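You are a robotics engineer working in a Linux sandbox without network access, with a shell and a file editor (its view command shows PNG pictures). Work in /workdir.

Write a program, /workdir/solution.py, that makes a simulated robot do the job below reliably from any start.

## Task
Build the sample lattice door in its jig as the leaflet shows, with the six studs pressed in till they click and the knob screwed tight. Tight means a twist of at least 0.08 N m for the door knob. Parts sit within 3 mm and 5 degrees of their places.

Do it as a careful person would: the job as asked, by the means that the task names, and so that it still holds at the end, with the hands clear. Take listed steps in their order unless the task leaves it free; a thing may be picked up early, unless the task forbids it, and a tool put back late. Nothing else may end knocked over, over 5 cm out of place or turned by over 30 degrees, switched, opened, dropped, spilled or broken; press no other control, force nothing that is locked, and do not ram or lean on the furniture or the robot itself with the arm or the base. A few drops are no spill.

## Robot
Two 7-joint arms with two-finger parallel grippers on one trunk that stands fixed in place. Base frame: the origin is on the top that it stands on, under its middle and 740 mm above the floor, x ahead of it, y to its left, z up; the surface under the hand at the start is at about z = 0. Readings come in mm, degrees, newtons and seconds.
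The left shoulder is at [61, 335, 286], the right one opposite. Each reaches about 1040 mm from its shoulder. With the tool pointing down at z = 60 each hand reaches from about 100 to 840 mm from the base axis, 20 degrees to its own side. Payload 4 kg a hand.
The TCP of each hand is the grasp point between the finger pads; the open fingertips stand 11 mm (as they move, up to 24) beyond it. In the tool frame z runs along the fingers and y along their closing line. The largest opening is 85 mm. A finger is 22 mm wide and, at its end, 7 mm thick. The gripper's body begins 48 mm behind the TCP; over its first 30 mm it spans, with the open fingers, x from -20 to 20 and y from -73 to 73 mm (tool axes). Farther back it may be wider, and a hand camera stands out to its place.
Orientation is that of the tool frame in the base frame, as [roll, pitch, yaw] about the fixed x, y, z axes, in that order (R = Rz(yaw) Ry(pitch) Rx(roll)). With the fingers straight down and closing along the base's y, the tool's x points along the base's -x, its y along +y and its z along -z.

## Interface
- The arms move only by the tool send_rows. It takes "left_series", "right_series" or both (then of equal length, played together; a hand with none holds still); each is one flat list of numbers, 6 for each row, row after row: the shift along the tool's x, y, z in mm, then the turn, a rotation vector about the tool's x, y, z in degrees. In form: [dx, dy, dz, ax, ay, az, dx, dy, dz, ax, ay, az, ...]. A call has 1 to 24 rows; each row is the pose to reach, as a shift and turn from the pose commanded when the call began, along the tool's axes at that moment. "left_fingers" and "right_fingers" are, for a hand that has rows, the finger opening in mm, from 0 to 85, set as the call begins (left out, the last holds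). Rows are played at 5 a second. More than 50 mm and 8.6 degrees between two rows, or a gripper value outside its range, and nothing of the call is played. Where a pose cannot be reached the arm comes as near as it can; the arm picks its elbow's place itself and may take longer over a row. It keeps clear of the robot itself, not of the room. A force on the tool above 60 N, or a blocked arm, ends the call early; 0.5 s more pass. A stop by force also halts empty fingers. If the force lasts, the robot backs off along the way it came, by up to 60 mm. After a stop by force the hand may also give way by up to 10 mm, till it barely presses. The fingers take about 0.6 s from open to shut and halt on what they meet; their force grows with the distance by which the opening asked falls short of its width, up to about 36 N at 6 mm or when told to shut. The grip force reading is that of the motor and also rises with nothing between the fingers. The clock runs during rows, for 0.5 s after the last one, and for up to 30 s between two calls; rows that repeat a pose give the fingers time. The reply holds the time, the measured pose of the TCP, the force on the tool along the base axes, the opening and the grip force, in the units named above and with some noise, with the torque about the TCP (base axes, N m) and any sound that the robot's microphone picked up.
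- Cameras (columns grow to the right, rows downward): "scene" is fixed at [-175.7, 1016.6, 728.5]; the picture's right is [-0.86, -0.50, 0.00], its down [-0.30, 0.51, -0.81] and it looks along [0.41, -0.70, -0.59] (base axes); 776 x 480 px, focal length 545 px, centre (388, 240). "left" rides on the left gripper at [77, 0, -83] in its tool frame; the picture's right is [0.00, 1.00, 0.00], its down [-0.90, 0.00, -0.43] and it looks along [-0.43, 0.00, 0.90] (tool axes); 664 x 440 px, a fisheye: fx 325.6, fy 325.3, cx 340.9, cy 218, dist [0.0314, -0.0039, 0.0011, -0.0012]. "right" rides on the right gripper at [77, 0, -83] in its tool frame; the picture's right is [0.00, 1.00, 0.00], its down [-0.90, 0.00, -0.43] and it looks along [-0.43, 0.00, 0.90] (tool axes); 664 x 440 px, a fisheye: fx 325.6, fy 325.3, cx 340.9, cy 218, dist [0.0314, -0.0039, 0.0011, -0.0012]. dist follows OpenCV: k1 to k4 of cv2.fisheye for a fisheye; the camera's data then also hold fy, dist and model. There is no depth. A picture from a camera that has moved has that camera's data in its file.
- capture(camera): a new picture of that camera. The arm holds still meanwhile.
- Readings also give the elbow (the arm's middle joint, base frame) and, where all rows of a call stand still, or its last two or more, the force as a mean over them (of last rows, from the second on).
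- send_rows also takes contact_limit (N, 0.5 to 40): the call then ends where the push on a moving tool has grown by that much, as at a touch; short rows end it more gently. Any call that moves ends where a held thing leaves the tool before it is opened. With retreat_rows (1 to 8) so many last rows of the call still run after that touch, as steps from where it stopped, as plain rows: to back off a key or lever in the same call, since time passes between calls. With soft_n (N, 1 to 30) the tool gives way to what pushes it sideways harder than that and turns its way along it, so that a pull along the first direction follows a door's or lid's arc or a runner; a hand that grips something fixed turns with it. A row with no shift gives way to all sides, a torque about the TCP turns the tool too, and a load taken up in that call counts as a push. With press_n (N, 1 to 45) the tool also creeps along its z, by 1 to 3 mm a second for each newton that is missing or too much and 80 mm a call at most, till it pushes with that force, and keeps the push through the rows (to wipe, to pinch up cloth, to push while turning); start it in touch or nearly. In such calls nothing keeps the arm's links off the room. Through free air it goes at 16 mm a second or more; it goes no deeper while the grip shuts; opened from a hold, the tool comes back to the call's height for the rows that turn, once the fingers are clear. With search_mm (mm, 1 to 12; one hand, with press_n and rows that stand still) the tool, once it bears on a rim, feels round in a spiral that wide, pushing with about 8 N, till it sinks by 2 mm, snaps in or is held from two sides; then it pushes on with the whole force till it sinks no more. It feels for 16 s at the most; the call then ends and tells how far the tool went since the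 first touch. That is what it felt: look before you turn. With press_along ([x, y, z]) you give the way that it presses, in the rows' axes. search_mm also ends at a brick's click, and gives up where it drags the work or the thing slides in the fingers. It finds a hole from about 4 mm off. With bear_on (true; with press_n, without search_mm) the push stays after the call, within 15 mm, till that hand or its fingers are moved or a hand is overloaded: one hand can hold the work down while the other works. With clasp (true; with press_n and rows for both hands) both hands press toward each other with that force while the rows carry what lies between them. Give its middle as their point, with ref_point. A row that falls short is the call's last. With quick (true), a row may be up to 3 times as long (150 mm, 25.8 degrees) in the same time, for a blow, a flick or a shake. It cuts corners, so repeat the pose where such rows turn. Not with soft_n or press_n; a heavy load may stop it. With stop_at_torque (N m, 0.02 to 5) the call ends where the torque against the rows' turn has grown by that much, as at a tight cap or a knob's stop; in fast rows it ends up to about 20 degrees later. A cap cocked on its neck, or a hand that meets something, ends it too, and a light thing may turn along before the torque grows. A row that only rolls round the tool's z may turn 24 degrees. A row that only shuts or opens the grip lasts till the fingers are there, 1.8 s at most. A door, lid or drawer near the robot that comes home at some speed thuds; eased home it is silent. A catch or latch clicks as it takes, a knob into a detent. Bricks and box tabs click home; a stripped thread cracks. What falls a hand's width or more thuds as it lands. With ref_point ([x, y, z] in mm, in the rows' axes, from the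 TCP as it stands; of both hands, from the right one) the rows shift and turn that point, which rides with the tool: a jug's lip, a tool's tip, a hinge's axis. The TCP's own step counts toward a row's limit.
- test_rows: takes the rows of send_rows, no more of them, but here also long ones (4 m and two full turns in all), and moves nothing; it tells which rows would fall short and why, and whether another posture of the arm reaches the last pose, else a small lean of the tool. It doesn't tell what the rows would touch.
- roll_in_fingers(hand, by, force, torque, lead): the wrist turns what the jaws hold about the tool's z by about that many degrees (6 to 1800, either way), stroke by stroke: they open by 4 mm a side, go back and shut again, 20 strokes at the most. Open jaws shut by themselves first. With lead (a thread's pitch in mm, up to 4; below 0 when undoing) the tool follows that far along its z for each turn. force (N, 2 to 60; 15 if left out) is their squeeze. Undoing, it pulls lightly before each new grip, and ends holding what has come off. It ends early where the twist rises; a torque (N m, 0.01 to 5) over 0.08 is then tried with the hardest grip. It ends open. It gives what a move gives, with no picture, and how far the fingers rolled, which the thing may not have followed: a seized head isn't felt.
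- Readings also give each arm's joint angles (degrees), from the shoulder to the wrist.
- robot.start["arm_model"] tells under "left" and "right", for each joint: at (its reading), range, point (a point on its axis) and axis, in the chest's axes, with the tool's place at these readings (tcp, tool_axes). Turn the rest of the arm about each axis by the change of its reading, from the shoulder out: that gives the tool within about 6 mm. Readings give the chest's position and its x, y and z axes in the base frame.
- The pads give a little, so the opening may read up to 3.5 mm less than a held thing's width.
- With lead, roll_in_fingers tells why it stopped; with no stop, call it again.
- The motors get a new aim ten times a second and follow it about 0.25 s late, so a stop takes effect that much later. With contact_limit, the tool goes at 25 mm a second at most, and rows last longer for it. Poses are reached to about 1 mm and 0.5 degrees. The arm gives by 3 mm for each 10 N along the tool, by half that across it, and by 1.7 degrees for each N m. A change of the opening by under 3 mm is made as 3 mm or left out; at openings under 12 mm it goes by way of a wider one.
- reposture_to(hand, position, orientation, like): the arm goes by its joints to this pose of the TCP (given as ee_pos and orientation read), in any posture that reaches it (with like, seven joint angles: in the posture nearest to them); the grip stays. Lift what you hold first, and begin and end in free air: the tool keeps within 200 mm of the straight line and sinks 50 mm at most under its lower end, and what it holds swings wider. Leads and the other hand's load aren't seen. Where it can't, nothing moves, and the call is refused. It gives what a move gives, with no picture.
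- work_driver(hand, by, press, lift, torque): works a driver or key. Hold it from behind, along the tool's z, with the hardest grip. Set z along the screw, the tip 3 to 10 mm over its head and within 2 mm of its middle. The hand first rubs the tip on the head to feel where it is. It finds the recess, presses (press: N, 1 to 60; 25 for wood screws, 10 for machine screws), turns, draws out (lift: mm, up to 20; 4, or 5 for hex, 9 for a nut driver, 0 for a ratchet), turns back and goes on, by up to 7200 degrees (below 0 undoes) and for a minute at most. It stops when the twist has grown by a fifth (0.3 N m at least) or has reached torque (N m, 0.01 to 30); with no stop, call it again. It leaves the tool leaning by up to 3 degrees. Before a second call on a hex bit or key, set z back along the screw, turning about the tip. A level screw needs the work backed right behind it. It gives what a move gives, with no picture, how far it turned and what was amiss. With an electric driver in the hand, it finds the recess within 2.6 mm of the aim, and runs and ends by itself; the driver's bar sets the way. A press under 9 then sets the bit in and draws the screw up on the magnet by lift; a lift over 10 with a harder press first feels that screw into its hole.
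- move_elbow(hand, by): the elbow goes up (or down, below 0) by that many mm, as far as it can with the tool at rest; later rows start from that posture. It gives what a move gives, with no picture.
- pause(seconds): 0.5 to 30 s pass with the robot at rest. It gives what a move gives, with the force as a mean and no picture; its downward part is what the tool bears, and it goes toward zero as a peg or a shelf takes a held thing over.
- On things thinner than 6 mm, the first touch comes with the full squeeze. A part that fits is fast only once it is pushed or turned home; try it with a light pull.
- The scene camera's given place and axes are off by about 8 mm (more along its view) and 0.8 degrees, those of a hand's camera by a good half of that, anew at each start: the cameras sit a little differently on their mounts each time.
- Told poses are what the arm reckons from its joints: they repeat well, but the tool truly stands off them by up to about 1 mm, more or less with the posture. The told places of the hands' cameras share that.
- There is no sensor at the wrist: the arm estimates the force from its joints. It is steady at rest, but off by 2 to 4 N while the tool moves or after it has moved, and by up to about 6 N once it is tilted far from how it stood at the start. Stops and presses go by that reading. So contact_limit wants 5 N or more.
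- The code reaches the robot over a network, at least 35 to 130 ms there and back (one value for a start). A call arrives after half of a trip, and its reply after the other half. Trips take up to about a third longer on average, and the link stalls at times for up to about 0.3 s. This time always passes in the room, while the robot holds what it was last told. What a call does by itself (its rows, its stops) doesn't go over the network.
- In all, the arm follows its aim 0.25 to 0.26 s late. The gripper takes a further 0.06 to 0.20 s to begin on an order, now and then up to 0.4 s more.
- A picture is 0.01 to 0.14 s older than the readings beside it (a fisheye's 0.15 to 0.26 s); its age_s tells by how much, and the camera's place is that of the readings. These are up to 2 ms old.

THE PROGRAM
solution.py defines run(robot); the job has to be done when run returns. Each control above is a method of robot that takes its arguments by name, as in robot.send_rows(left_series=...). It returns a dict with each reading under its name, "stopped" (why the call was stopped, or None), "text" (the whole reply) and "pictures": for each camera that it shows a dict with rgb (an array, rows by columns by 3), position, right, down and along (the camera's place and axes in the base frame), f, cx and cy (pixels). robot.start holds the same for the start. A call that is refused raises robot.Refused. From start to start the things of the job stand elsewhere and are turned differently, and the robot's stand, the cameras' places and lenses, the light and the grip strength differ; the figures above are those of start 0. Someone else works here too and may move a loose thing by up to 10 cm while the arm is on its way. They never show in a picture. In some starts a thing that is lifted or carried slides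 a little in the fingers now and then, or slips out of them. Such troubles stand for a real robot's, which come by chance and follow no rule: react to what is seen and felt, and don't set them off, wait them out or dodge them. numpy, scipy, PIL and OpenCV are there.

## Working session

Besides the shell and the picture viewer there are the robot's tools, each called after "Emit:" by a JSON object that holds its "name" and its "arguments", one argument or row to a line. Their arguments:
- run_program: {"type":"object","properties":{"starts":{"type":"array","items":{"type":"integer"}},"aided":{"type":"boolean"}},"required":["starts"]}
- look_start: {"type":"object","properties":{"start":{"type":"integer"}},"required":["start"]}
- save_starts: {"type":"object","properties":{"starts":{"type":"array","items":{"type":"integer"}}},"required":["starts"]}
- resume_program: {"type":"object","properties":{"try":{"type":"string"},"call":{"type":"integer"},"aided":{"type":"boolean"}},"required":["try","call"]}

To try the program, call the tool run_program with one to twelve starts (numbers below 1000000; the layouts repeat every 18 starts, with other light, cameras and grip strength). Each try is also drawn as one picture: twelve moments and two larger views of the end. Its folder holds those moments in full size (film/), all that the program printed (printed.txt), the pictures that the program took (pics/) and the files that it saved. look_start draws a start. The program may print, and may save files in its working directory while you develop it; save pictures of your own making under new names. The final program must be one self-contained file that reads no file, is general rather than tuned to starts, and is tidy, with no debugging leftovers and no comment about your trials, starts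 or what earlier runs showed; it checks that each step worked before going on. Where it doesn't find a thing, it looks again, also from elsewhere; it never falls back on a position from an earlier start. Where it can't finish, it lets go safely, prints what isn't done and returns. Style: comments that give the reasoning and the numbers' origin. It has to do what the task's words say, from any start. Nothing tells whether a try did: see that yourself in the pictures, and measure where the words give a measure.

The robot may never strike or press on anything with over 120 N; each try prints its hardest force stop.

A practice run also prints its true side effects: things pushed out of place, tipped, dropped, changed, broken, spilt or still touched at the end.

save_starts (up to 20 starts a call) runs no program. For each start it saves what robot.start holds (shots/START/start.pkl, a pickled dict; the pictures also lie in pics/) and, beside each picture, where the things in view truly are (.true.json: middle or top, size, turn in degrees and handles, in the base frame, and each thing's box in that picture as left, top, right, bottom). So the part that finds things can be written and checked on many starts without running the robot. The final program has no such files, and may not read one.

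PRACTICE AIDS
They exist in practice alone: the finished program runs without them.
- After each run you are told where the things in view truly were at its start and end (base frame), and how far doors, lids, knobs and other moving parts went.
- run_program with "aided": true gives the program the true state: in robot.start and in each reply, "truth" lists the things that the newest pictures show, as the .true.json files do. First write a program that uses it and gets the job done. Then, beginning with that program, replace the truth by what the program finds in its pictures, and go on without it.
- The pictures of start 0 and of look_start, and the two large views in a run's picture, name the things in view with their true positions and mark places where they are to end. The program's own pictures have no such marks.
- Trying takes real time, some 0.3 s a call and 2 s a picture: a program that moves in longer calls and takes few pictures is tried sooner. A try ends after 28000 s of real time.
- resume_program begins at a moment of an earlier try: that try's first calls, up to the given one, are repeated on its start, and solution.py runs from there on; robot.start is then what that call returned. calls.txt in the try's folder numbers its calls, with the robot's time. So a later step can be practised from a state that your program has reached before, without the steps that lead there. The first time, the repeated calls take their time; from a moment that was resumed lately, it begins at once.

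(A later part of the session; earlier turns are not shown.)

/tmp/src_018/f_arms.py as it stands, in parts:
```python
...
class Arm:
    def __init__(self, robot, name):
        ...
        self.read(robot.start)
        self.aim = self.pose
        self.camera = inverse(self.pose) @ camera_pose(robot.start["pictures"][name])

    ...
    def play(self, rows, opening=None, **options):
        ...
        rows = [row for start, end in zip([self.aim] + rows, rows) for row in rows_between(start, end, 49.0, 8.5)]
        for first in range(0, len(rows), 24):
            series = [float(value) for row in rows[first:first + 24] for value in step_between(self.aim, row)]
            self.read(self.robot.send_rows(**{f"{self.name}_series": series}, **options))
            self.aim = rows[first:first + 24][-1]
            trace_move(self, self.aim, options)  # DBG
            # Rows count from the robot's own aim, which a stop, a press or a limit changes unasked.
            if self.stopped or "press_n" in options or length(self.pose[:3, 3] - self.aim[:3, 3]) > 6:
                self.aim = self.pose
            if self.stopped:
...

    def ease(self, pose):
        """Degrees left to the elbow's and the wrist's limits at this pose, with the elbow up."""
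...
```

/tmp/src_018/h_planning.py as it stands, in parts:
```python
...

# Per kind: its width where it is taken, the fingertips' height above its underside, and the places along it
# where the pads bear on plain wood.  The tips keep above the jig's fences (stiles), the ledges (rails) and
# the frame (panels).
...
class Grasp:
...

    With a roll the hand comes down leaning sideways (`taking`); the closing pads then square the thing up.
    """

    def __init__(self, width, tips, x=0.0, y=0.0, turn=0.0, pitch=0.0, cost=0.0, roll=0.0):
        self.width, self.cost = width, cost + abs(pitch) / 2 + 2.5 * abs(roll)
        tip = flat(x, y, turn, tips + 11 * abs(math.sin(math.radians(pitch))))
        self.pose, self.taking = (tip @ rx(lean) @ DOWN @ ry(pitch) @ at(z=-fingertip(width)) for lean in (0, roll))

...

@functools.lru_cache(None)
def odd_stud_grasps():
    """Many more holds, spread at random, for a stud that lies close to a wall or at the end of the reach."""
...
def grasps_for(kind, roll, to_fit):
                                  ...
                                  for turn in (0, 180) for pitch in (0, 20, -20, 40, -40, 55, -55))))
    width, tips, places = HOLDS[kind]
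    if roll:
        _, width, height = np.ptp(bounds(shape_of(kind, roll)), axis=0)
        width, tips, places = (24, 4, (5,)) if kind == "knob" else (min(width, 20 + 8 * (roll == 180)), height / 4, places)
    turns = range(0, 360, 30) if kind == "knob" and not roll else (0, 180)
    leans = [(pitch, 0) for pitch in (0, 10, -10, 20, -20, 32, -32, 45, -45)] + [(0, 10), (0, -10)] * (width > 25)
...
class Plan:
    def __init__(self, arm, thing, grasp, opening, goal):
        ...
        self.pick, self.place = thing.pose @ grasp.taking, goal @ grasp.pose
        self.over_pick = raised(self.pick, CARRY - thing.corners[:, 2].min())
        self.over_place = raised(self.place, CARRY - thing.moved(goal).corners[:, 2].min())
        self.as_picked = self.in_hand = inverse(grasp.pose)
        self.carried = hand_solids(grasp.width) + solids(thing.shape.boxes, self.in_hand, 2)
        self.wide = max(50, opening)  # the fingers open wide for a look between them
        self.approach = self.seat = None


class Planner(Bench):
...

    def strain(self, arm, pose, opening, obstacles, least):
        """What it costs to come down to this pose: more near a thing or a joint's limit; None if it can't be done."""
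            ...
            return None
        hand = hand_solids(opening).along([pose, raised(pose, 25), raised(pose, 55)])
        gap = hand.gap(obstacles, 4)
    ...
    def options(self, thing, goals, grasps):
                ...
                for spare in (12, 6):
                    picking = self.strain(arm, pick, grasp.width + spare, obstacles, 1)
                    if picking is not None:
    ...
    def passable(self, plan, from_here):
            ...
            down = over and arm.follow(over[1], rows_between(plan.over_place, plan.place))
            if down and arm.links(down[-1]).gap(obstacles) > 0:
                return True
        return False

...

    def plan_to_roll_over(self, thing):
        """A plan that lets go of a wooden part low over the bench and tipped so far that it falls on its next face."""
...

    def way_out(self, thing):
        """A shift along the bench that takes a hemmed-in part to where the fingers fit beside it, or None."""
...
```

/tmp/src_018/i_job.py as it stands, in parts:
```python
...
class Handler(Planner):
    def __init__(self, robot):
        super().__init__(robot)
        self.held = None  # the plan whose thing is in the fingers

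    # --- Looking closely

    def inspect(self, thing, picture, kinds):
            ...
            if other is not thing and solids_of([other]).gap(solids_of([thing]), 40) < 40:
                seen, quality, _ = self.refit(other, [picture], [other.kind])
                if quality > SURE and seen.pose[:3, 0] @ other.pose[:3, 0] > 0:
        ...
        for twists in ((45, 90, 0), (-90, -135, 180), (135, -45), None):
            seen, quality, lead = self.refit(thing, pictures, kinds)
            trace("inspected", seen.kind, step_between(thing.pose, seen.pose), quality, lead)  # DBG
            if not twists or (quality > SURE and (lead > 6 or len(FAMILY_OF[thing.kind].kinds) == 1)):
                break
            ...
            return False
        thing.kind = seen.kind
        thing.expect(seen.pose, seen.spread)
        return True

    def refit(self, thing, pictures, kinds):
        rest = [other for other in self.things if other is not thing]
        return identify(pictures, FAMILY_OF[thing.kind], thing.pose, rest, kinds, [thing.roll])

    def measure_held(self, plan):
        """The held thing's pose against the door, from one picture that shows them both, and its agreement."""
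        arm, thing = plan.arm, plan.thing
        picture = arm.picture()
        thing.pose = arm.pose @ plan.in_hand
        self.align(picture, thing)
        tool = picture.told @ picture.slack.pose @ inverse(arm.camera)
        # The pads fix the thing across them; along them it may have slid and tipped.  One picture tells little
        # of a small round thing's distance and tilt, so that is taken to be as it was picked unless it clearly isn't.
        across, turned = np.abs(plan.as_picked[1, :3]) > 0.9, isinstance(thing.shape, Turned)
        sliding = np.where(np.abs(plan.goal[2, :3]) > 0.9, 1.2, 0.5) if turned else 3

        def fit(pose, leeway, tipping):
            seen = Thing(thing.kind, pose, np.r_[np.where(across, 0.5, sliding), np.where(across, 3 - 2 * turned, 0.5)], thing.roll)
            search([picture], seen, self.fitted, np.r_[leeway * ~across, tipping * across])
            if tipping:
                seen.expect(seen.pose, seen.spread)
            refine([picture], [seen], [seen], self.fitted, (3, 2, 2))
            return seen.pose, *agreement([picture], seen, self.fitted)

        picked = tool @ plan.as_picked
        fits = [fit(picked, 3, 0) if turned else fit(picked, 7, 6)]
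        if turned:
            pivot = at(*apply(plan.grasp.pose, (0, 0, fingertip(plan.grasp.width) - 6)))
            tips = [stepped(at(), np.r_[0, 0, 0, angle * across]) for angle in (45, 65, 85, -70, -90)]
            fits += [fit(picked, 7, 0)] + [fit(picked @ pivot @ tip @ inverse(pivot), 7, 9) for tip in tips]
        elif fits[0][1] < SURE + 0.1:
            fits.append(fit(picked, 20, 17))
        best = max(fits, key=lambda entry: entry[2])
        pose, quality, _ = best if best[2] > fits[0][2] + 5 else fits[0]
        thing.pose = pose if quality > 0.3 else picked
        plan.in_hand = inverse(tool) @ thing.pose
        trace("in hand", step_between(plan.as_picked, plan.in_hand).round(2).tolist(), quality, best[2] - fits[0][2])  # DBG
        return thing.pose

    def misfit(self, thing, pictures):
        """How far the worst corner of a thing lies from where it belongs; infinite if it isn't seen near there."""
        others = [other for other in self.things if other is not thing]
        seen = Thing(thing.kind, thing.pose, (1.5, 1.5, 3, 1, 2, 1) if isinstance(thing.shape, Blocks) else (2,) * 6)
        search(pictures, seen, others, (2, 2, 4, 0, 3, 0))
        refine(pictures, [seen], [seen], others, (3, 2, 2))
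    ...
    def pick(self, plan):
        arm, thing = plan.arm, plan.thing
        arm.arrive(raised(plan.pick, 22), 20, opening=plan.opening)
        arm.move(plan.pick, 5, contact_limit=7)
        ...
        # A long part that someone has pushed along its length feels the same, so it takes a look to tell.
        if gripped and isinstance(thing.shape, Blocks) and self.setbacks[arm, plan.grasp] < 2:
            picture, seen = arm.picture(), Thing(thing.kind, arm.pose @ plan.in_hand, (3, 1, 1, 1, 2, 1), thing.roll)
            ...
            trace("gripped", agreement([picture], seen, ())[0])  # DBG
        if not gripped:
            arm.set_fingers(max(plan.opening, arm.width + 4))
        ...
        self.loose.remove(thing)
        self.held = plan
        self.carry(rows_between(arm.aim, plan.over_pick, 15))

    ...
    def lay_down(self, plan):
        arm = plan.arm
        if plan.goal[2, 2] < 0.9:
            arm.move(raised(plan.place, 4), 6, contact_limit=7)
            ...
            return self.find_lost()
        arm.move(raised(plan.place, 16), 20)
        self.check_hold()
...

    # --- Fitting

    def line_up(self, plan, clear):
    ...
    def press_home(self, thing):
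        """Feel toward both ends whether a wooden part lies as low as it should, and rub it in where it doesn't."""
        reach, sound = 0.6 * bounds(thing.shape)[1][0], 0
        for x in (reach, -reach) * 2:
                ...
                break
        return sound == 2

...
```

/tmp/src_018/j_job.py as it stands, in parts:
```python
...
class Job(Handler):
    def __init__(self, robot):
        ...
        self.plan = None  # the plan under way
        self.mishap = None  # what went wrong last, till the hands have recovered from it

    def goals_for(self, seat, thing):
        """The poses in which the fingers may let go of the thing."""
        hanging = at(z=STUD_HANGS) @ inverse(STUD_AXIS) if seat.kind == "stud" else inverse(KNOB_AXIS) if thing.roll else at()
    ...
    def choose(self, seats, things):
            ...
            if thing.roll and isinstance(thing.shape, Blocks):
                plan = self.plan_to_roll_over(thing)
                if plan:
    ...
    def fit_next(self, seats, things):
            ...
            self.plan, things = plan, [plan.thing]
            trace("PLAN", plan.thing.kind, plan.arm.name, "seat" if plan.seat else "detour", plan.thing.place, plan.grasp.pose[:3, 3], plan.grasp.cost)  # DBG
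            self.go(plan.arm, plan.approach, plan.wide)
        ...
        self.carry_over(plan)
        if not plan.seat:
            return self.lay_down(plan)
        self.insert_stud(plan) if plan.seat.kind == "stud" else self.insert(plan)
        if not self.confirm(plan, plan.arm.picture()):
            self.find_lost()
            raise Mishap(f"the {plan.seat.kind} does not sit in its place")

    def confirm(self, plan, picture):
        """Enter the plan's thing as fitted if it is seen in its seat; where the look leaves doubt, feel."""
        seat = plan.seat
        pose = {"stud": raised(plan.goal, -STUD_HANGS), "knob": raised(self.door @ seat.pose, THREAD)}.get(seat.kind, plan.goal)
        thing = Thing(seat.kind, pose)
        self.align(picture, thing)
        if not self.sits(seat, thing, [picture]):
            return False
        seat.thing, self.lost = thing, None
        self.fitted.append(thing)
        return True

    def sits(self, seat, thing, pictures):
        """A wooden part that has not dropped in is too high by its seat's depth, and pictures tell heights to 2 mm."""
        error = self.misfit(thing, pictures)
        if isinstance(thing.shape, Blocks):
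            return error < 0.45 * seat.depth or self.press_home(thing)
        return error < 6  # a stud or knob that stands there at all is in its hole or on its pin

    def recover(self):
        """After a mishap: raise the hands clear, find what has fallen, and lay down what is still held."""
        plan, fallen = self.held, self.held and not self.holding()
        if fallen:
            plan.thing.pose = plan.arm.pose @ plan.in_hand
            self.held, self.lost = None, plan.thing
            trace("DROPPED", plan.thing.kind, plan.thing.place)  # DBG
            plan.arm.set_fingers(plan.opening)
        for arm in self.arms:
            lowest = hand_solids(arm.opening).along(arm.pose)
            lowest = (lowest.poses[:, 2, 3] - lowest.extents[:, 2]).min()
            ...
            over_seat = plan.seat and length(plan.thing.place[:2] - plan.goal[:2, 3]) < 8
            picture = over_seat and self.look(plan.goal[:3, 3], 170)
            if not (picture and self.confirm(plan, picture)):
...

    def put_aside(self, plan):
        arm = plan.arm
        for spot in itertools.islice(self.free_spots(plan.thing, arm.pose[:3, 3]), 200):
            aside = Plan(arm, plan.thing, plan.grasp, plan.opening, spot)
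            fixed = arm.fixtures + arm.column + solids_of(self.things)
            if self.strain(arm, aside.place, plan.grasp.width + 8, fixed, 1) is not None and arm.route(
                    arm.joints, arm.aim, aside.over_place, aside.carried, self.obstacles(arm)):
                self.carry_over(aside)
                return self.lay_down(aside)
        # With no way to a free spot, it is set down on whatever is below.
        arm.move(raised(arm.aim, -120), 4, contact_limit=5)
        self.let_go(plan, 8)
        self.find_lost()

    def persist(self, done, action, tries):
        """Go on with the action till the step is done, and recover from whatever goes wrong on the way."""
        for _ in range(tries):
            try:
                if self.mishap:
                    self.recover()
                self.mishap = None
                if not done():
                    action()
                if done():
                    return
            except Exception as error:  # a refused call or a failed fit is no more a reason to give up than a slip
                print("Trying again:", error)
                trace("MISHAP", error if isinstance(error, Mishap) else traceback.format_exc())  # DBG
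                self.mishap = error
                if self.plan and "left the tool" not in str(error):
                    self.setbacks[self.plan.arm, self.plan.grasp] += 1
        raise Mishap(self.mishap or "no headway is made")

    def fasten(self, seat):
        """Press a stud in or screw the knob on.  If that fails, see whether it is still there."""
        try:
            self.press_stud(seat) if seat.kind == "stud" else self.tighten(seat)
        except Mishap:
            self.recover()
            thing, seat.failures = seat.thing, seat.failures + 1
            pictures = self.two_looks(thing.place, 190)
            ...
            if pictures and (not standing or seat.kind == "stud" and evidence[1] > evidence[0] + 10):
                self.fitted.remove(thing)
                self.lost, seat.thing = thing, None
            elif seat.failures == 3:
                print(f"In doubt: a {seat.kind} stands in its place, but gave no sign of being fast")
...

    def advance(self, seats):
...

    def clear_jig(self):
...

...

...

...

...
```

View /workdir/pics/p.png

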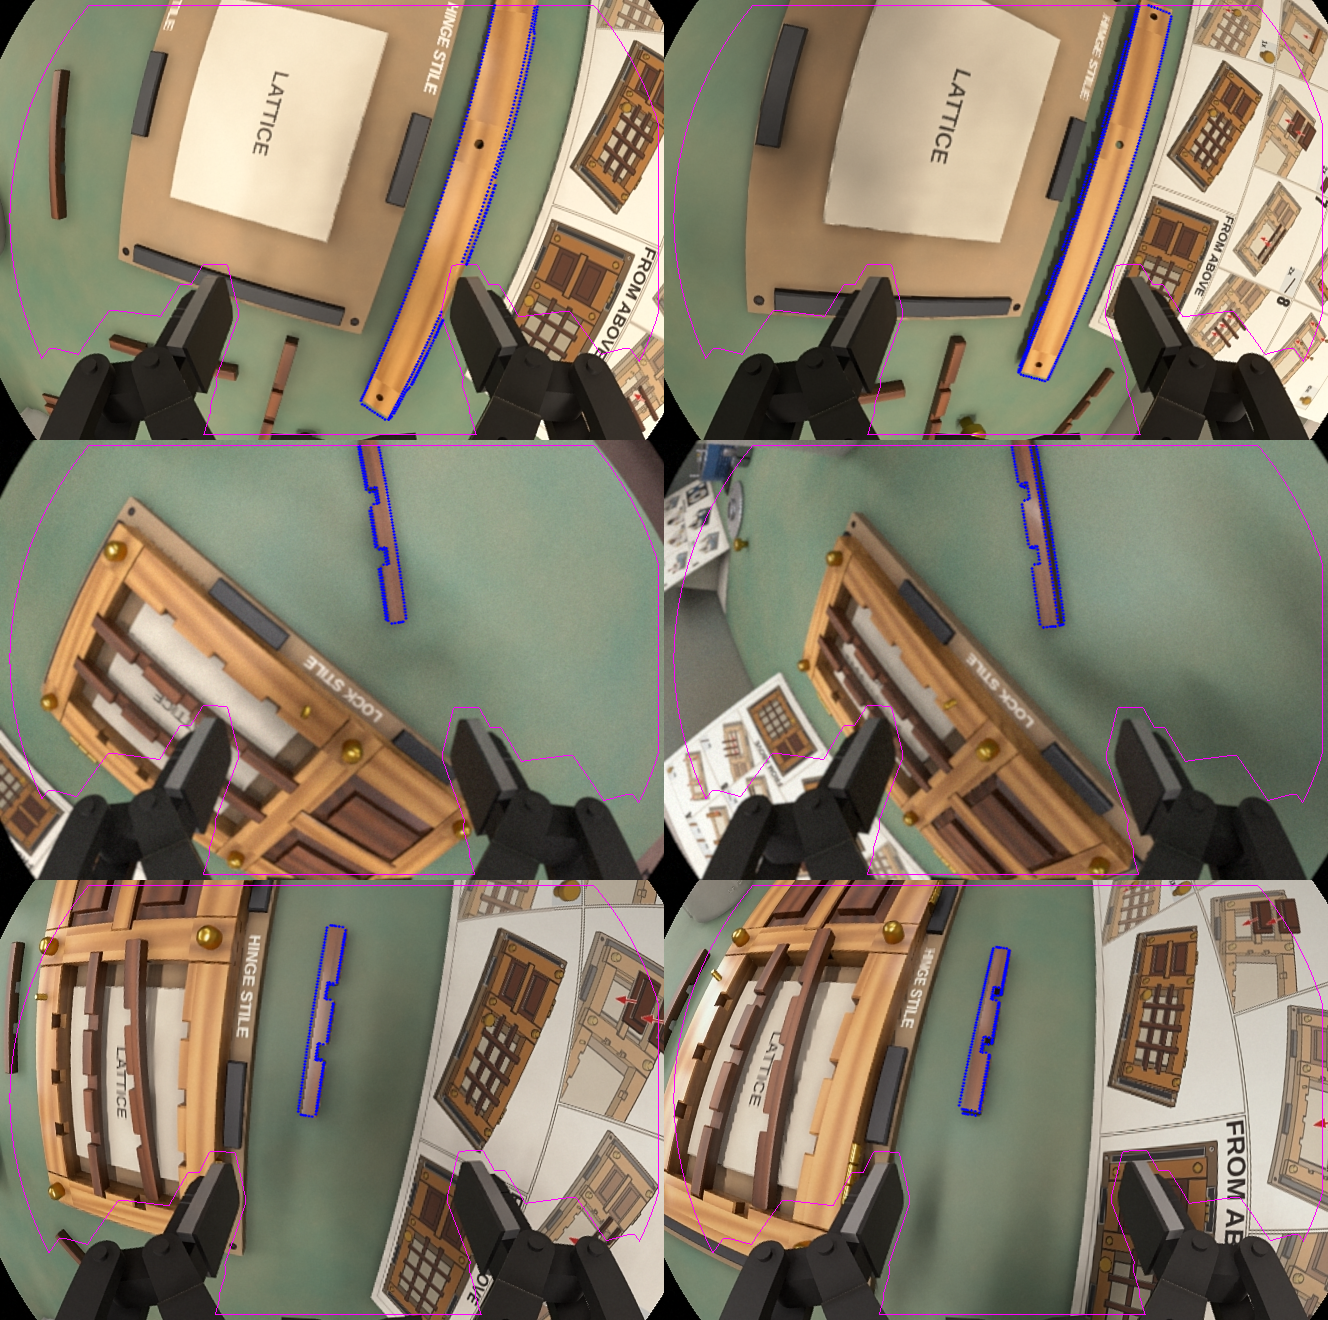

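```bash
cd /workdir && cat > /tmp/e3.py <<'EOF'
import sys; sys.path.insert(0,'/workdir/dev')
from ed import edit
edit('src/f_arms.py',
('''        self.aim = self.pose
        self.camera''','''        self.aim = self.lately = self.pose
        self.camera'''),
(('        for first in range(0, len(rows), 24):','            trace_move(self, self.aim, options)'),
'''        for first in range(0, len(rows), 24):
            way = [self.aim] + rows[first:first + 24]
            series = [float(value) for row in way[1:] for value in step_between(self.aim, row)]
            self.read(self.robot.send_rows(**{f"{self.name}_series": series}, **options))
            # Whatever stops the arm has happened some two rows earlier.
            self.lately = way[max(0, np.argmin([length((row - self.pose)[:3, 3]) for row in way]) - 2)]
            self.aim = way[-1]
'''),
('''    def ease(self, pose):''','''    def present(self):
        return self.links(self.joints) + hand_solids(round(self.width)).along(self.pose)

    def ease(self, pose):'''))
edit('src/g_bench.py',
('''        self.lost = None  # a thing that has fallen''','''        self.held = None  # the plan whose thing is in the fingers
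        self.lost = None  # a thing that has fallen'''),
('''            # Only one arm is ever away from its rest, so that the other one is a fixture like the rest.
''','''            # But for a hand-over only one arm is away from its rest, so the other one is a fixture like any.
'''),
(('''    def obstacles(self, arm, without=None):''','                if route:'),'''    def holder(self):
        return self.held and self.held.arm

    def obstacles(self, arm, without=None):
        """All that the arm keeps clear of in transit, but for its own column."""
        obstacles = BENCH + arm.fixtures + solids_of([thing for thing in self.things if thing is not without], 7)
        other = self.other(arm)
        return obstacles + other.present() + self.held.carried.along(other.pose) if other is self.holder() else obstacles

    def park(self, arm):
        if not arm.parked and arm is not self.holder():
            rest = np.r_[arm.rest[:6], np.clip(arm.joints[6], -110, 110)]
            for attempt in range(3):
                route = arm.way_to(arm.chain(rest)[0], hand_solids(arm.opening), self.obstacles(arm) + self.other(arm).present())
'''),
('def approaches(self, arm, goal, opening, from_here=True):','def approaches(self, arm, goal, opening, from_here=True, more=Solids()):'),
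('hand, obstacles = hand_solids(max(arm.opening, opening)), self.obstacles(arm)\n','hand, obstacles = hand_solids(max(arm.opening, opening)), self.obstacles(arm) + more\n'),
(('            for fit in sorted(fits, key=lambda fit: -agreement(pictures, fit, others)[1])[:3]:','            if best[1] > SURE + 0.15'),
'''            # Twice round, for the fit in another roll may end at the limit of its leeway.
            for count in (3, 1):
                fits = sorted(fits, key=lambda fit: -agreement(pictures, fit, others)[1])[:count]
                fits = [identify(pictures, family, fit.pose, others, [lost.kind], lost.rolls)[0] for fit in fits]
            best = max([best] + [(fit, agreement(pictures, fit, others)[0]) for fit in fits], key=lambda entry: entry[1])
'''))
edit('src/h_planning.py',
('''    With a roll the hand comes down leaning sideways (`taking`); the closing pads then square the thing up.
    """

    def __init__(self, width, tips, x=0.0, y=0.0, turn=0.0, pitch=0.0, cost=0.0, roll=0.0):
        self.width, self.cost = width, cost + abs(pitch) / 2 + 2.5 * abs(roll)
        tip = flat(''','''    With a roll the hand comes down leaning sideways (`taking`); the closing pads then square the thing up.
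    frame: the one that the other measures are given in, for a thing that lies on a slant.
    """

    def __init__(self, width, tips, x=0.0, y=0.0, turn=0.0, pitch=0.0, cost=0.0, roll=0.0, frame=at()):
        self.width, self.cost, self.up = width, cost + abs(pitch) / 2 + 2.5 * abs(roll), frame[:3, 2]
        tip = frame @ flat('''),
('''@functools.lru_cache(None)
def grasps_for(''','''def rolled_grasps(kind, roll):
    """Holds on a wooden part that has rolled over, square to those of its faces that stand nearly upright."""
    grasps = []
    for face, x in itertools.product((90, 180, -90), HOLDS[kind][2]):
        slant, boxes = abs((roll - face + 180) % 360 - 180), boxes_round(rx(face), SHAPES[kind].boxes)
        sections = [boxes[(boxes[:, 0, 0] < x + half) & (boxes[:, 0, 1] > x - half), 1:] for half in (3, 13)]
        middle, whole = ((section.min((0, 2)), section.max((0, 2))) for section in sections)
        # Only where the part is the same all along the pads, with no pin or shoulder between them.
        if slant < 55 and np.allclose(middle, whole):
            (left, bottom), (right, top) = whole
            grasps += [Grasp(round(right - left, 1), bottom + part * (top - bottom), x, (left + right) / 2, turn, pitch,
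                             abs(x) / 3 + 40 * part + slant / 2, frame=shape_of(kind, roll).axis @ rx(-face))
                       for part in (0.25, 0.45, 0.6) for turn in (0, 180) for pitch in (0, 20, -20, 40, -40)]
    return grasps


@functools.lru_cache(None)
def grasps_for('''),
(('    width, tips, places = HOLDS[kind]\n','    turns = range'),'''    if roll and kind != "knob":
        return rolled_grasps(kind, roll)
    width, tips, places = (24, 4, (5,)) if roll else HOLDS[kind]
'''),
(('        self.over_pick = raised(','        self.as_picked'),'''        self.near_pick = at(*thing.pose[:3, :3] @ grasp.up * 22) @ self.pick
        self.over_pick = raised(self.pick, max(25, CARRY - thing.corners[:, 2].min()))
        self.over_place = raised(self.place, max(0, CARRY - thing.moved(goal).corners[:, 2].min()))
'''),
('''        self.approach = self.seat = None
''','''        self.approach = self.posture = self.seat = None
        self.onward = None  # the other hand's grasp, if the thing is to be handed over
'''),
('''    def strain(self, arm, pose, opening, obstacles, least):''','''    def strain(self, arm, pose, opening, obstacles, least, up=np.array([0, 0, 1])):'''),
('[pose, raised(pose, 25), raised(pose, 55)]','[pose, at(*25 * up) @ pose, raised(pose, 55)]'),
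('self.strain(arm, pick, grasp.width + spare, obstacles, 1)','self.strain(arm, pick, grasp.width + spare, obstacles, 1, thing.pose[:3, :3] @ grasp.up)'),
('''            if down and arm.links(down[-1]).gap(obstacles) > 0:
                return True''','''            if down and arm.links(down[-1]).gap(obstacles) > 0:
                plan.posture = down[-1]
                return True'''),
(('    def plan_to_roll_over','    def way_out'),'''    def meetings(self, plan, grasp):
        """Plans that hold the picked thing up between the arms, where both hands are at ease; the easiest first."""
        giver, taker, thing = plan.arm, self.other(plan.arm), plan.thing
        back, options = inverse(thing.shape.axis), []
        for roll, yaw in itertools.product(range(0, 360, 15), range(0, 360, 30)):
            turn = rz(yaw) @ rx(roll)
            tools = turn @ back @ plan.grasp.pose, turn @ grasp.pose
            # Neither hand points upward.  Lying level, a hand needs 130 mm to pass over the door.
            for spot in grid_of((300, 380, 460, 540), (-120, 0, 120), (130, 190)) if max(tool[2, 2] for tool in tools) < 0.1 else ():
                ease = min(arm.ease(at(*spot) @ tool @ at(z=-away)) for arm, tool in zip((giver, taker), tools) for away in (0, STAND_OFF))
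                if ease > 12:
                    cost = spot[2] / 5 + max(0, 35 - ease) + length(step_between(plan.pick, tools[0])[3:]) / 8
                    options.append((cost, at(*spot) @ turn @ back))
        for _, goal in sorted(options, key=lambda option: option[0]):
            meeting = Plan(giver, thing, plan.grasp, plan.opening, goal)
            meeting.onward = grasp
            hands = (meeting.carried.along(meeting.place) + hand_solids(60).along(meeting.place @ at(z=-STAND_OFF))
                     + hand_solids(60).along([goal @ thing.shape.axis @ grasp.pose @ at(z=-away) for away in (0, STAND_OFF)]))
            if hands.gap(self.obstacles(giver, thing) + giver.column) > 5:
                yield meeting

    def plan_to_hand_over(self, thing):
        """One hand can't turn a part about its length on the bench.  It holds it up, and the other takes it upright."""
        def sweep(grasp, frame):
            return hand_solids(grasp.width + SPARE).along([frame @ grasp.pose @ at(z=-away) for away in (0, 30, STAND_OFF)])

        pickings = [(cost, plan) for cost, plan in self.options(thing, [thing.pose], grasps_for(thing.kind, thing.roll, False))[:40]
                    if self.ways_to(plan, True)]
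        pairs = sorted(((cost + grasp.cost, plan, grasp) for cost, plan in pickings for grasp in grasps_for(thing.kind, 0, True)),
                       key=lambda pair: pair[0])
        apart = ((plan, grasp) for _, plan, grasp in pairs if sweep(plan.grasp, at()).gap(sweep(grasp, thing.shape.axis)) > 5)
        for plan, grasp in itertools.islice(apart, 16):
            for meeting in itertools.islice(self.meetings(plan, grasp), 0, 24, 3):
                if self.passable(meeting, True):
                    taker, taking = self.other(plan.arm), meeting.goal @ thing.shape.axis @ grasp.pose
                    giver = plan.arm.links(meeting.posture) + meeting.carried.along(meeting.place)
                    for _, _, posture in self.approaches(taker, taking @ at(z=-STAND_OFF), grasp.width + SPARE, False, giver):
                        if taker.follow(posture, rows_between(taking @ at(z=-STAND_OFF), taking)):
                            return meeting
        return None

'''),
('''
# Per kind: its width''','''STAND_OFF, SPARE = 70.0, 16.0  # in a hand-over: how far back a hand waits, and how much wider than the part it opens

# Per kind: its width'''))
edit('src/i_job.py',
(('    def __init__(self, robot):\n        super().__init__(robot)\n        self.held','    # --- Looking closely'),''),
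('seen, quality, _ = self.refit(other, [picture], [other.kind])','seen, quality, _ = self.refit(other, [picture], [other.kind], [other.roll])'),
('seen, quality, lead = self.refit(thing, pictures, kinds)','seen, quality, lead = self.refit(thing, pictures, [thing.kind] if thing.handled else kinds, thing.rolls)'),
('trace("inspected", seen.kind, ','trace("inspected", seen.kind, seen.roll, '),
('len(FAMILY_OF[thing.kind].kinds) == 1)','len(FAMILY_OF[thing.kind].kinds) * len(thing.rolls) == 1)'),
('        thing.kind = seen.kind\n','        thing.kind, thing.roll = seen.kind, seen.roll\n'),
('def refit(self, thing, pictures, kinds):','def refit(self, thing, pictures, kinds, rolls):'),
('rest, kinds, [thing.roll])','rest, kinds, rolls)'),
(('    def measure_held','    def misfit'),'''    def measure_held(self, plan):
        """The held thing's pose against the door, from one picture that shows them both."""
        arm, thing = plan.arm, plan.thing
        picture = arm.picture()
        thing.pose = arm.pose @ plan.in_hand
        self.align(picture, thing)
        tool = picture.told @ picture.slack.pose @ inverse(arm.camera)

        def fit(pose, leeway, spread, afresh=True):
            seen = Thing(thing.kind, pose, spread, thing.roll)
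            search([picture], seen, self.fitted, leeway)
            if afresh:
                seen.expect(seen.pose, spread)
            refine([picture], [seen], [seen], self.fitted, (3, 2, 2))
            return seen.pose, *agreement([picture], seen, self.fitted)

        # The pads fix the thing across them; along them it may have slid and tipped.  One picture tells little of a
        # shift along the line of sight, so the thing is taken to sit as before unless it clearly doesn't.
        picked = tool @ plan.as_picked
        if isinstance(thing.shape, Turned):
            across = np.abs(plan.as_picked[1, :3]) > 0.9
            spread = np.r_[np.where(np.abs(plan.goal[2, :3]) > 0.9, 1.2, 0.5), np.where(across, 1, 0.5)]
            pivot = at(*apply(plan.grasp.pose, (0, 0, fingertip(plan.grasp.width) - 6)))
            tips = [pivot @ stepped(at(), np.r_[0, 0, 0, angle * across]) @ inverse(pivot) for angle in (45, 65, 85, -70, -90)]
            steady, *others = [fit(picked, np.r_[leeway * ~across, 0, 0, 0], spread, False) for leeway in (3, 7)]
            others += [fit(picked @ tip, np.r_[7 * ~across, 9 * across], spread) for tip in tips]
            margin = 5
        else:
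            steady = max((fit(pose, (1, 0.7, 0, 0, 0, 0.5), (1, 0.5, 0.7, 0.5, 0.7, 0.5)) for pose in (tool @ plan.in_hand, picked)),
                         key=lambda entry: entry[2])
            leeways = [(7, 0, 7, 0, 6, 0)] + [(20, 0, 20, 0, 17, 0)] * int(steady[1] < SURE + 0.1)
            others, margin = [fit(steady[0], leeway, (3, 0.5, 3, 0.5, 3, 0.5)) for leeway in leeways], 3.5
        best = max(others, key=lambda entry: entry[2])
        pose, quality, _ = best if best[2] > steady[2] + margin else steady
        thing.pose = pose if quality > 0.3 else picked
        plan.in_hand = inverse(tool) @ thing.pose
        trace("in hand", step_between(plan.as_picked, plan.in_hand).round(2).tolist(), quality, best[2] - steady[2])  # DBG
        return thing.pose

'''),
('arm.arrive(raised(plan.pick, 22), 20, opening=plan.opening)','arm.arrive(plan.near_pick, 20, opening=plan.opening)'),
(('        if gripped and isinstance(thing.shape, Blocks)','        if not gripped:'),'''        if gripped and isinstance(thing.shape, Blocks):
            picture = arm.picture()
            seen = Thing(thing.kind, arm.pose @ plan.in_hand, (3, 1.5, 0.7, 0.7, 0.5, 1), thing.roll)
            search([picture], seen, (), (6, 1.5, 0, 0, 0, 1))
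            refine([picture], [seen], [seen], (), (3, 2, 2))
            if agreement([picture], seen, ())[0] > 0.36:
                plan.as_picked = plan.in_hand = inverse(arm.pose) @ seen.pose
            else:
                gripped = self.setbacks[arm, plan.grasp] > 1
            trace("gripped", agreement([picture], seen, ())[0], step_between(inverse(plan.grasp.pose), plan.in_hand))  # DBG
'''),
('''        self.held = plan
        self.carry(''','''        self.held, thing.handled = plan, True
        self.carry('''),
(('        if plan.goal[2, 2] < 0.9:','        arm.move(raised(plan.place, 16), 20)'),''),
('''    # --- Fitting
''','''    def put_aside(self, plan):
        arm = plan.arm
        for spot in itertools.islice(self.free_spots(plan.thing, arm.pose[:3, 3]), 400):
            aside = Plan(arm, plan.thing, plan.grasp, plan.opening, spot)
            fixed = arm.fixtures + arm.column + solids_of(self.things)
            if self.strain(arm, aside.place, plan.grasp.width + 8, fixed, 1) is not None and arm.route(
                    arm.joints, arm.aim, aside.over_place, aside.carried, self.obstacles(arm)):
                self.carry_over(aside)
                return self.lay_down(aside)
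        # With no way to a free spot, it is set down on whatever is below.
        arm.move(raised(arm.aim, -200), 4, contact_limit=5)
        self.let_go(plan, 8)
        self.find_lost()

    def hand_over(self, plan):
        """The other hand takes the rolled part by its true sides, and lays it on the bench the right way up."""
        giver, taker = plan.arm, self.other(plan.arm)
        upright = Thing(plan.thing.kind, giver.pose @ plan.in_hand @ plan.thing.shape.axis)
        upright.handled = True
        onward = Plan(taker, upright, plan.onward, plan.onward.width + SPARE, upright.pose)
        if not self.travel(taker, onward.pick @ at(z=-STAND_OFF), onward.opening):
            raise Mishap("the other hand finds no way to the part")
        try:
            self.carry([giver.aim])
            taker.arrive(onward.pick @ at(z=-25), 15, 1.2)
            taker.move(onward.pick, 5, contact_limit=8)
            if length((taker.pose - onward.pick)[:3, 3]) < 4:
                taker.set_fingers(0)
            if abs(taker.width - onward.grasp.width) > 3.5:
                raise Mishap(f"the other hand does not get hold of the {upright.kind}")
            self.held = onward
        finally:
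            free = self.other(self.holder())
            free.set_fingers((plan if free is giver else onward).grasp.width + SPARE)
            free.move(free.aim @ at(z=-STAND_OFF), 10)
            self.park(free)
        self.carry([taker.aim])
        self.put_aside(onward)

    # --- Fitting
'''),
(('        reach, sound = 0.6','        return sound == 2'),'''        reach, sound = 0.55 * bounds(thing.shape)[1][0], 0
        for x in (reach, -reach) * 2:
            arm, pose = self.touch(self.top_of(thing, x), 28)
            # A touch reads about 1 mm low, give or take 1.5; the shallowest seats, the stiles', are 3 mm deep.
            height = arm.pose[2, 3] - pose[2, 3]
            if 1.2 < height < 11:
                arm.rub(8, thing.place, 2)
                sound, height = 0, arm.pose[2, 3] - pose[2, 3]
                trace("rubbed", height)  # DBG
            arm.lift(30)
            sound = sound + 1 if -3.5 < height < 1.5 else 0
            if sound == 2 or not -5 < height < 11:
                break
'''))
edit('src/j_job.py',
('''        self.mishap = None  # what went wrong last, till the hands have recovered from it
''','''        self.mishap = None  # what went wrong last, till the hands have recovered from it
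        self.doubt = False  # whether a mishap may have put a fitted part out of its seat
        self.built = False
'''),
('plan = self.plan_to_roll_over(thing)','plan = self.plan_to_hand_over(thing)'),
('"seat" if plan.seat else "detour"','"seat" if plan.seat else "HAND-OVER" if plan.onward else "detour"'),
(('        if not plan.seat:\n            return self.lay_down','    def recover'),'''        if not plan.seat:
            return self.hand_over(plan) if plan.onward else self.lay_down(plan)
        self.insert_stud(plan) if plan.seat.kind == "stud" else self.insert(plan)
        if not self.confirm(plan):
            self.find_lost()
            raise Mishap(f"the {plan.seat.kind} does not sit in its place")

    def confirm(self, plan):
        """Enter the plan's thing as fitted if it is felt or seen in its seat."""
        seat = plan.seat
        pose = {"stud": raised(plan.goal, -STUD_HANGS), "knob": raised(self.door @ seat.pose, THREAD)}.get(seat.kind, plan.goal)
        thing = Thing(seat.kind, pose)
        thing.handled = True
        if isinstance(thing.shape, Blocks):
            sits = self.press_home(thing)
        else:
            # A stud or knob that stands there at all is in its hole or on its pin.
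            picture = plan.arm.picture()
            self.align(picture, thing)
            sits = self.misfit(thing, [picture]) < 6
        if sits:
            seat.thing, self.lost = thing, None
            self.fitted.append(thing)
        return sits

    def unseat(self, seat):
        self.fitted.remove(seat.thing)
        self.lost, seat.thing = seat.thing, None

'''),
('plan.thing.pose = plan.arm.pose @ plan.in_hand\n            self.held, self.lost','plan.thing.pose = plan.arm.lately @ plan.in_hand\n            self.held, self.lost'),
('''            plan.arm.set_fingers(plan.opening)
''','''            plan.arm.set_fingers(plan.opening)
        self.doubt |= bool(plan) and solids_of([plan.thing.moved(plan.arm.pose @ plan.in_hand)]).gap(solids_of(self.fitted), 60) < 60
'''),
(('            picture = over_seat and','    def persist'),'''            if over_seat:
                plan.arm.set_fingers(plan.wide)
            if not (over_seat and self.confirm(plan)):
                self.find_lost()
        elif plan:
            self.put_aside(plan)

'''),
('''                self.fitted.remove(thing)
                self.lost, seat.thing = thing, None
''','''                self.unseat(seat)
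'''),
(('    def advance(','    def clear_jig'),'''    def headway(self):
        return self.built + sum(1 + seat.fast for seat in itertools.chain(*self.steps) if seat.thing)

    def advance(self):
        """Go on with the leaflet's first step that is not complete."""
        self.due = next((seats for seats in self.steps if not all(seat.thing and seat.fast for seat in seats)), [])
        empty = [seat for seat in self.due if not seat.thing]
        if (self.doubt and not self.lost) or not self.due:
            self.doubt = False
            self.built = self.check_door() and not self.due
        elif empty:
            self.fit_next(empty, self.parts_for(empty))
        else:
            self.fasten(next(seat for seat in self.due if not seat.fast))

'''),
(('    def check_door','    def stand_down'),'''    def check_door(self):
        """Look at the wooden parts from two sides, feel each that leaves a doubt, and give up one that is out of its seat."""
        pictures = self.two_looks(self.door[:3, 3], 260)
        for picture in pictures:
            self.align(picture)
        # A stile under a rail, or a rail with a stud through it, can't have moved.
        held_down = sum(any(seat.thing for seat in seats) for seats in self.steps[1:3])
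        for seat in reversed(list(itertools.chain(*self.steps[held_down:]))):
            thing = seat.thing
            if thing and isinstance(thing.shape, Blocks) and self.misfit(thing, pictures) > 3.5 and not self.press_home(thing):
                self.unseat(seat)
                self.find_lost()
                return False
        return True

    def build(self):
        self.persist(lambda: self.surveyed, self.first_survey, 3)
        dump(self)  # DBG
        self.clear_jig()
        while not self.built:
            # A part that falls and rolls over takes five tries to get in, and that may happen twice.
            so_far = self.headway()
            self.persist(lambda: self.headway() > so_far, self.advance, 15)

'''))
edit('dev/dbg.py',('''    o = {k[:7]''','''    if r["clock"] > _ST.get("cap", 2500): raise _Cap()
    o = {k[:7]'''),('def maybe_drop(job, plan, rows): pass','''def maybe_drop(job, plan, rows): pass
class _Cap(BaseException): pass
_run = run
def run(robot):
    try: _run(robot)
    except _Cap: print("CAP")'''))
EOF
python3 /tmp/e3.py && python3 dev/build.py && python3 -m pyflakes solution.py 2>&1 | head
```

```text
2468 lines
python3.13: No module named pyflakes
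```

```bash
cd /workdir/dev && ls ../states && cat > t46.py <<'EOF'
# dry run of hand-overs
from fake import *
sol.trace=sol.trace_move=sol.dump=lambda *a:None
Arm.picture=lambda s:None; sol.agreement=lambda *a:(1,1); sol.search=sol.refine=lambda *a:None
def go(S,i,roll):
    st=pickle.load(open(f'../states/{S}.pk','rb')); r=Fake(S); j=Job(r); t=time.time()
    j.jig=Thing('jig',st['jig']); j.furnish(st['leaflet']); j.loose=[Thing(k,T,ON_BENCH) for k,T in st['loose']]
    for a in j.arms: r.reposture_to(a.name,0,0,a.rest); a.read(r.now); a.aim=a.pose; a.parked=True
    th=j.loose[i]; th.roll=roll; th.handled=True; j.find_lost=lambda:print('FIND LOST')
    s='%2d %-11s %4d %s'%(S,th.kind,roll,th.place[:2].round())
    p=j.plan_to_hand_over(th); s+=' %ds'%(time.time()-t)
    if not p: return s+' NO PLAN takers %d'%len(j.takers(th))
    def send(old=r.send_rows,**k):
        for h in HANDS:
            if k.get(h+'_fingers')==0: k[h+'_fingers']=p.grasp.width if h==p.arm.name else p.onward.width
        return old(**k)
    r.send_rows=send; c=r.now['clock']; own=p.goal@th.shape.axis; lean=lambda T:round(math.degrees(math.acos(np.clip(-T[2,2],-1,1))))
    s+=' %s at %s yaw %d lean %d/%d/%d x %d/%d'%(p.arm.name[0],own[:3,3].round(),yaw_of(own),lean(p.pick),lean(p.place),lean(own@p.onward.pose),p.grasp.pose[0,3],p.onward.pose[0,3])
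    try:
        j.go(p.arm,p.approach,p.wide); j.pick(p); j.carry_over(p); j.hand_over(p)
    except Mishap as e: s+=' FAIL '+str(e)
    return s+' %d s, cpu %d'%(r.now['clock']-c,time.time()-t)
if __name__=='__main__':
    rng=np.random.default_rng(int(sys.argv[1]))
    for n in range(int(sys.argv[2])):
        S=int(rng.choice([int(f.split('/')[-1][:-3]) for f in glob.glob('../states/*.pk')])); st=pickle.load(open(f'../states/{S}.pk','rb'))
        i=rng.choice([i for i,(k,T) in enumerate(st['loose']) if k not in('stud','knob','rack')]); roll=int(rng.choice(rolls_of(st['loose'][i][0])[1:]))
        print(go(S,i,roll),flush=True)
EOF
python3 -c "import lib"; (timeout 400 python3 t46.py 1 14 > /tmp/a.txt 2>&1 & timeout 400 python3 t46.py 2 14 > /tmp/b.txt 2>&1; wait); cat /tmp/a.txt /tmp/b.txt
```

```text
0.pk
1.pk
10.pk
11.pk
12.pk
13.pk
14.pk
15.pk
16.pk
17.pk
2.pk
3.pk
4.pk
5.pk
6.pk
7.pk
8.pk
9.pk
 7 panel       -180 [ 342. -244.] 5s r at [460.   0. 130.] yaw 0 lean 20/90/90 x 7/-4 46 s, cpu 6
 3 short bar     90 [ 309. -390.] 7s r at [ 540. -120.  130.] yaw -90 lean 20/25/75 x 8/-41 48 s, cpu 8
17 short bar   -180 [ 327. -453.] 8s r at [ 380. -120.  130.] yaw -30 lean 20/90/90 x 49/0 50 s, cpu 9
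16 kick rail   -180 [445. 507.] 3s l at [460.   0. 130.] yaw 0 lean 0/90/90 x -38/0 48 s, cpu 5
FIND LOST
13 kick rail   -180 [359. 652.] 4s l at [460.   0. 190.] yaw 0 lean 0/90/90 x 38/0 55 s, cpu 6
16 panel       -180 [ 298. -350.] 7s r at [380. 120. 130.] yaw 0 lean 20/90/90 x 7/-4 51 s, cpu 8
 6 muntin        90 [452. 719.] 28s l at [ 460. -120.  130.] yaw 0 lean 0/60/30 x 42/-14 50 s, cpu 28
FIND LOST
15 hinge stile -180 [482. 754.] 1s l at [460.   0. 190.] yaw 0 lean 0/90/90 x 25/-15 53 s, cpu 2
 3 short bar    -90 [ 227. -323.] 11s r at [ 460. -120.  130.] yaw -30 lean 20/48/45 x 49/0 49 s, cpu 12
FIND LOST
12 lock rail    -90 [278. 522.] 4s l at [ 540. -120.  130.] yaw 59 lean 20/20/90 x 8/-38 63 s, cpu 5
12 lock stile   -90 [500.  27.] 0s NO PLAN takers 0
17 panel       -180 [ 154. -482.] 4s r at [540. 120. 130.] yaw 29 lean 40/90/90 x -32/0 59 s, cpu 6
FIND LOST
 5 lock stile   -90 [393. 439.] 27s l at [300. 120. 190.] yaw 150 lean 0/75/18 x 25/-19 50 s, cpu 29
13 short bar     90 [276. -54.] 4s l at [ 540. -120.  130.] yaw 0 lean 0/15/75 x 41/-4 48 s, cpu 5
 8 kick rail     90 [305. 280.] 6s l at [460. 120. 130.] yaw 29 lean 20/36/60 x 8/-38 45 s, cpu 7
14 panel       -180 [ 325. -620.] 1s r at [ 380. -120.  130.] yaw 0 lean 0/90/90 x -18/4 51 s, cpu 2
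12 panel       -180 [ 162. -126.] 6s l at [460.   0. 190.] yaw 0 lean 0/90/90 x 0/0 58 s, cpu 7
15 lock rail   -117 [281. 714.] 3s l at [460. 120. 130.] yaw 90 lean 27/15/75 x -38/4 53 s, cpu 5
12 long bar    -180 [437. -74.] 6s r at [380.   0. 130.] yaw 180 lean 0/90/90 x 21/-21 54 s, cpu 7
 1 short bar     90 [135. 143.] 15s r at [380. 120. 130.] yaw 90 lean 0/60/31 x 0/45 52 s, cpu 16
 2 head rail     90 [308. 453.] 4s l at [460. 120. 130.] yaw 29 lean 20/36/60 x 8/-38 41 s, cpu 5
 6 kick rail    117 [219. 752.] 13s l at [380. 120. 130.] yaw 29 lean 33/25/75 x 8/-38 46 s, cpu 13
FIND LOST
16 hinge stile -180 [486. 210.] 4s l at [380. 120. 130.] yaw 0 lean 0/90/90 x -15/25 56 s, cpu 5
13 long bar    -180 [376. -87.] 5s r at [460.   0. 130.] yaw 180 lean 0/90/90 x -21/21 49 s, cpu 6
 5 panel       -180 [175. 280.] 4s r at [ 380. -120.  190.] yaw 180 lean 0/90/90 x 18/-4 57 s, cpu 5
 1 long bar    -180 [ 537. -113.] 14s r at [460.   0. 190.] yaw 0 lean 0/90/90 x -21/21 44 s, cpu 14
 5 short bar   -180 [-11. 532.] 55s NO PLAN takers 30
 0 panel       -180 [ 179. -261.] 6s l at [460.   0. 130.] yaw 0 lean 0/90/90 x 0/0 53 s, cpu 7
```

```bash
cd /workdir/dev && cat > t47.py <<'EOF'
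from t46 import *
import t46
def idx(S,kind,xy):
    st=pickle.load(open(f'../states/{S}.pk','rb')); return min((length(T[:2,3]-xy),i) for i,(k,T) in enumerate(st['loose']) if k==kind)[1]
C=collections.Counter()
def wrap(cls,name):
    old=getattr(cls,name)
    def f(*a,**k):
        r=old(*a,**k); C[name,r is not None and r is not False and r!=[]]+=1; return r
    setattr(cls,name,f)
oldpa=Handler.put_aside
def pa(s,plan):
    C.clear(); sp=list(s.free_spots(plan.thing,plan.arm.pose[:3,3])); print(' spots',len(sp),[p[:2,3].round().tolist() for p in sp[:400:80]],plan.arm.joints.round()); oldpa(s,plan); print(' ',dict(C))
Handler.put_aside=pa
wrap(Arm,'route'); wrap(Planner,'strain'); wrap(Planner,'passable'); wrap(Arm,'follow')
for S,k,xy,roll in eval(sys.argv[1]):
    C.clear(); print(go(S,idx(S,k,xy),roll),dict(C),flush=True)
EOF
timeout 500 python3 t47.py "[(13,'kick rail',(359,652),-180),(15,'hinge stile',(482,754),-180),(12,'lock rail',(278,522),-90)]" > /tmp/a.txt 2>&1 & timeout 500 python3 t47.py "[(5,'lock stile',(393,439),-90),(5,'short bar',(-11,532),-180),(12,'lock stile',(500,27),-90)]" > /tmp/b.txt 2>&1; wait; cat /tmp/a.txt /tmp/b.txt
```

```text
Traceback (most recent call last):
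  File "/workdir/dev/t47.py", line 17, in <module>
    C.clear(); print(go(S,idx(S,k,xy),roll),dict(C),flush=True)
                     ~~^^^^^^^^^^^^^^^^^^^^
  File "/workdir/dev/t46.py", line 11, in go
    p=j.plan_to_hand_over(th); s+=' %ds'%(time.time()-t)
  File "/tmp/sol.py", line 1764, in plan_to_hand_over
    pickings = [(cost, plan) for cost, plan in self.options(thing, [thing.pose], grasps_for(thing.kind, thing.roll, False))[:40]
                                               ~~~~~~~~~~~~^^^^^^^^^^^^^^^^^^^^^^^^^^^^^^^^^^^^^^^^^^^^^^^^^^^^^^^^^^^^^^^^
  File "/tmp/sol.py", line 1657, in options
    picking = self.strain(arm, pick, grasp.width + spare, obstacles, 1, thing.pose[:3, :3] @ grasp.up)
  File "/workdir/dev/t47.py", line 9, in f
    r=old(*a,**k); C[name,r is not None and r is not False and r!=[]]+=1; return r
                   ~^^^^^^^^^^^^^^^^^^^^^^^^^^^^^^^^^^^^^^^^^^^^^^^^^
TypeError: unhashable type: 'numpy.ndarray'
Traceback (most recent call last):
  File "/workdir/dev/t47.py", line 17, in <module>
    C.clear(); print(go(S,idx(S,k,xy),roll),dict(C),flush=True)
                     ~~^^^^^^^^^^^^^^^^^^^^
  File "/workdir/dev/t46.py", line 11, in go
    p=j.plan_to_hand_over(th); s+=' %ds'%(time.time()-t)
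  File "/tmp/sol.py", line 1764, in plan_to_hand_over
    pickings = [(cost, plan) for cost, plan in self.options(thing, [thing.pose], grasps_for(thing.kind, thing.roll, False))[:40]
                                               ~~~~~~~~~~~~^^^^^^^^^^^^^^^^^^^^^^^^^^^^^^^^^^^^^^^^^^^^^^^^^^^^^^^^^^^^^^^^
  File "/tmp/sol.py", line 1657, in options
    picking = self.strain(arm, pick, grasp.width + spare, obstacles, 1, thing.pose[:3, :3] @ grasp.up)
  File "/workdir/dev/t47.py", line 9, in f
    r=old(*a,**k); C[name,r is not None and r is not False and r!=[]]+=1; return r
                   ~^^^^^^^^^^^^^^^^^^^^^^^^^^^^^^^^^^^^^^^^^^^^^^^^^
TypeError: unhashable type: 'numpy.ndarray'
```

```bash
cd /workdir/dev && sed -i 's/r is not None and r is not False and r!=\[\]/r is not None and r is not False/' t47.py
timeout 500 python3 t47.py "[(13,'kick rail',(359,652),-180),(15,'hinge stile',(482,754),-180),(12,'lock rail',(278,522),-90)]" > /tmp/a.txt 2>&1 & timeout 500 python3 t47.py "[(5,'lock stile',(393,439),-90),(5,'short bar',(-11,532),-180),(12,'lock stile',(500,27),-90)]" > /tmp/b.txt 2>&1; wait; cat /tmp/a.txt /tmp/b.txt
```

```text
 spots 34 [[165.0, -80.0]] [-38.  78. -54. 113. -59.  41.  68.]
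FIND LOST
  {('strain', False): 34, ('follow', True): 6}
13 kick rail   -180 [359. 652.] 5s l at [460.   0. 190.] yaw 0 lean 0/90/90 x 38/0 55 s, cpu 7 {('strain', False): 34, ('follow', True): 6}
 spots 12 [[85.0, 600.0]] [-34.  74. -47. 116. -69.  47.  77.]
FIND LOST
  {('strain', False): 12, ('follow', True): 6}
15 hinge stile -180 [482. 754.] 2s l at [460.   0. 190.] yaw 0 lean 0/90/90 x 25/-15 53 s, cpu 4 {('strain', False): 12, ('follow', True): 6}
 spots 25 [[244.0, -200.0]] [ 69.  68.   6. 113.  83.  85. -90.]
FIND LOST
  {('strain', False): 25, ('follow', True): 6}
12 lock rail    -90 [278. 522.] 4s l at [ 540. -120.  130.] yaw 59 lean 20/20/90 x 8/-38 63 s, cpu 6 {('strain', False): 25, ('follow', True): 6}
 spots 2 [[-55.0, 800.0]] [ 24.  27. -41.  98.  11.  46.  85.]
FIND LOST
  {('strain', False): 2, ('follow', True): 6}
 5 lock stile   -90 [393. 439.] 29s l at [300. 120. 190.] yaw 150 lean 0/75/18 x 25/-19 50 s, cpu 32 {('strain', False): 2, ('follow', True): 6}
 5 short bar   -180 [-11. 532.] 53s NO PLAN takers 30 {('strain', False): 840, ('strain', True): 360, ('follow', True): 160, ('route', True): 72, ('route', False): 29, ('passable', True): 2, ('follow', False): 32}
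12 lock stile   -90 [500.  27.] 0s NO PLAN takers 0 {('strain', False): 960}
```

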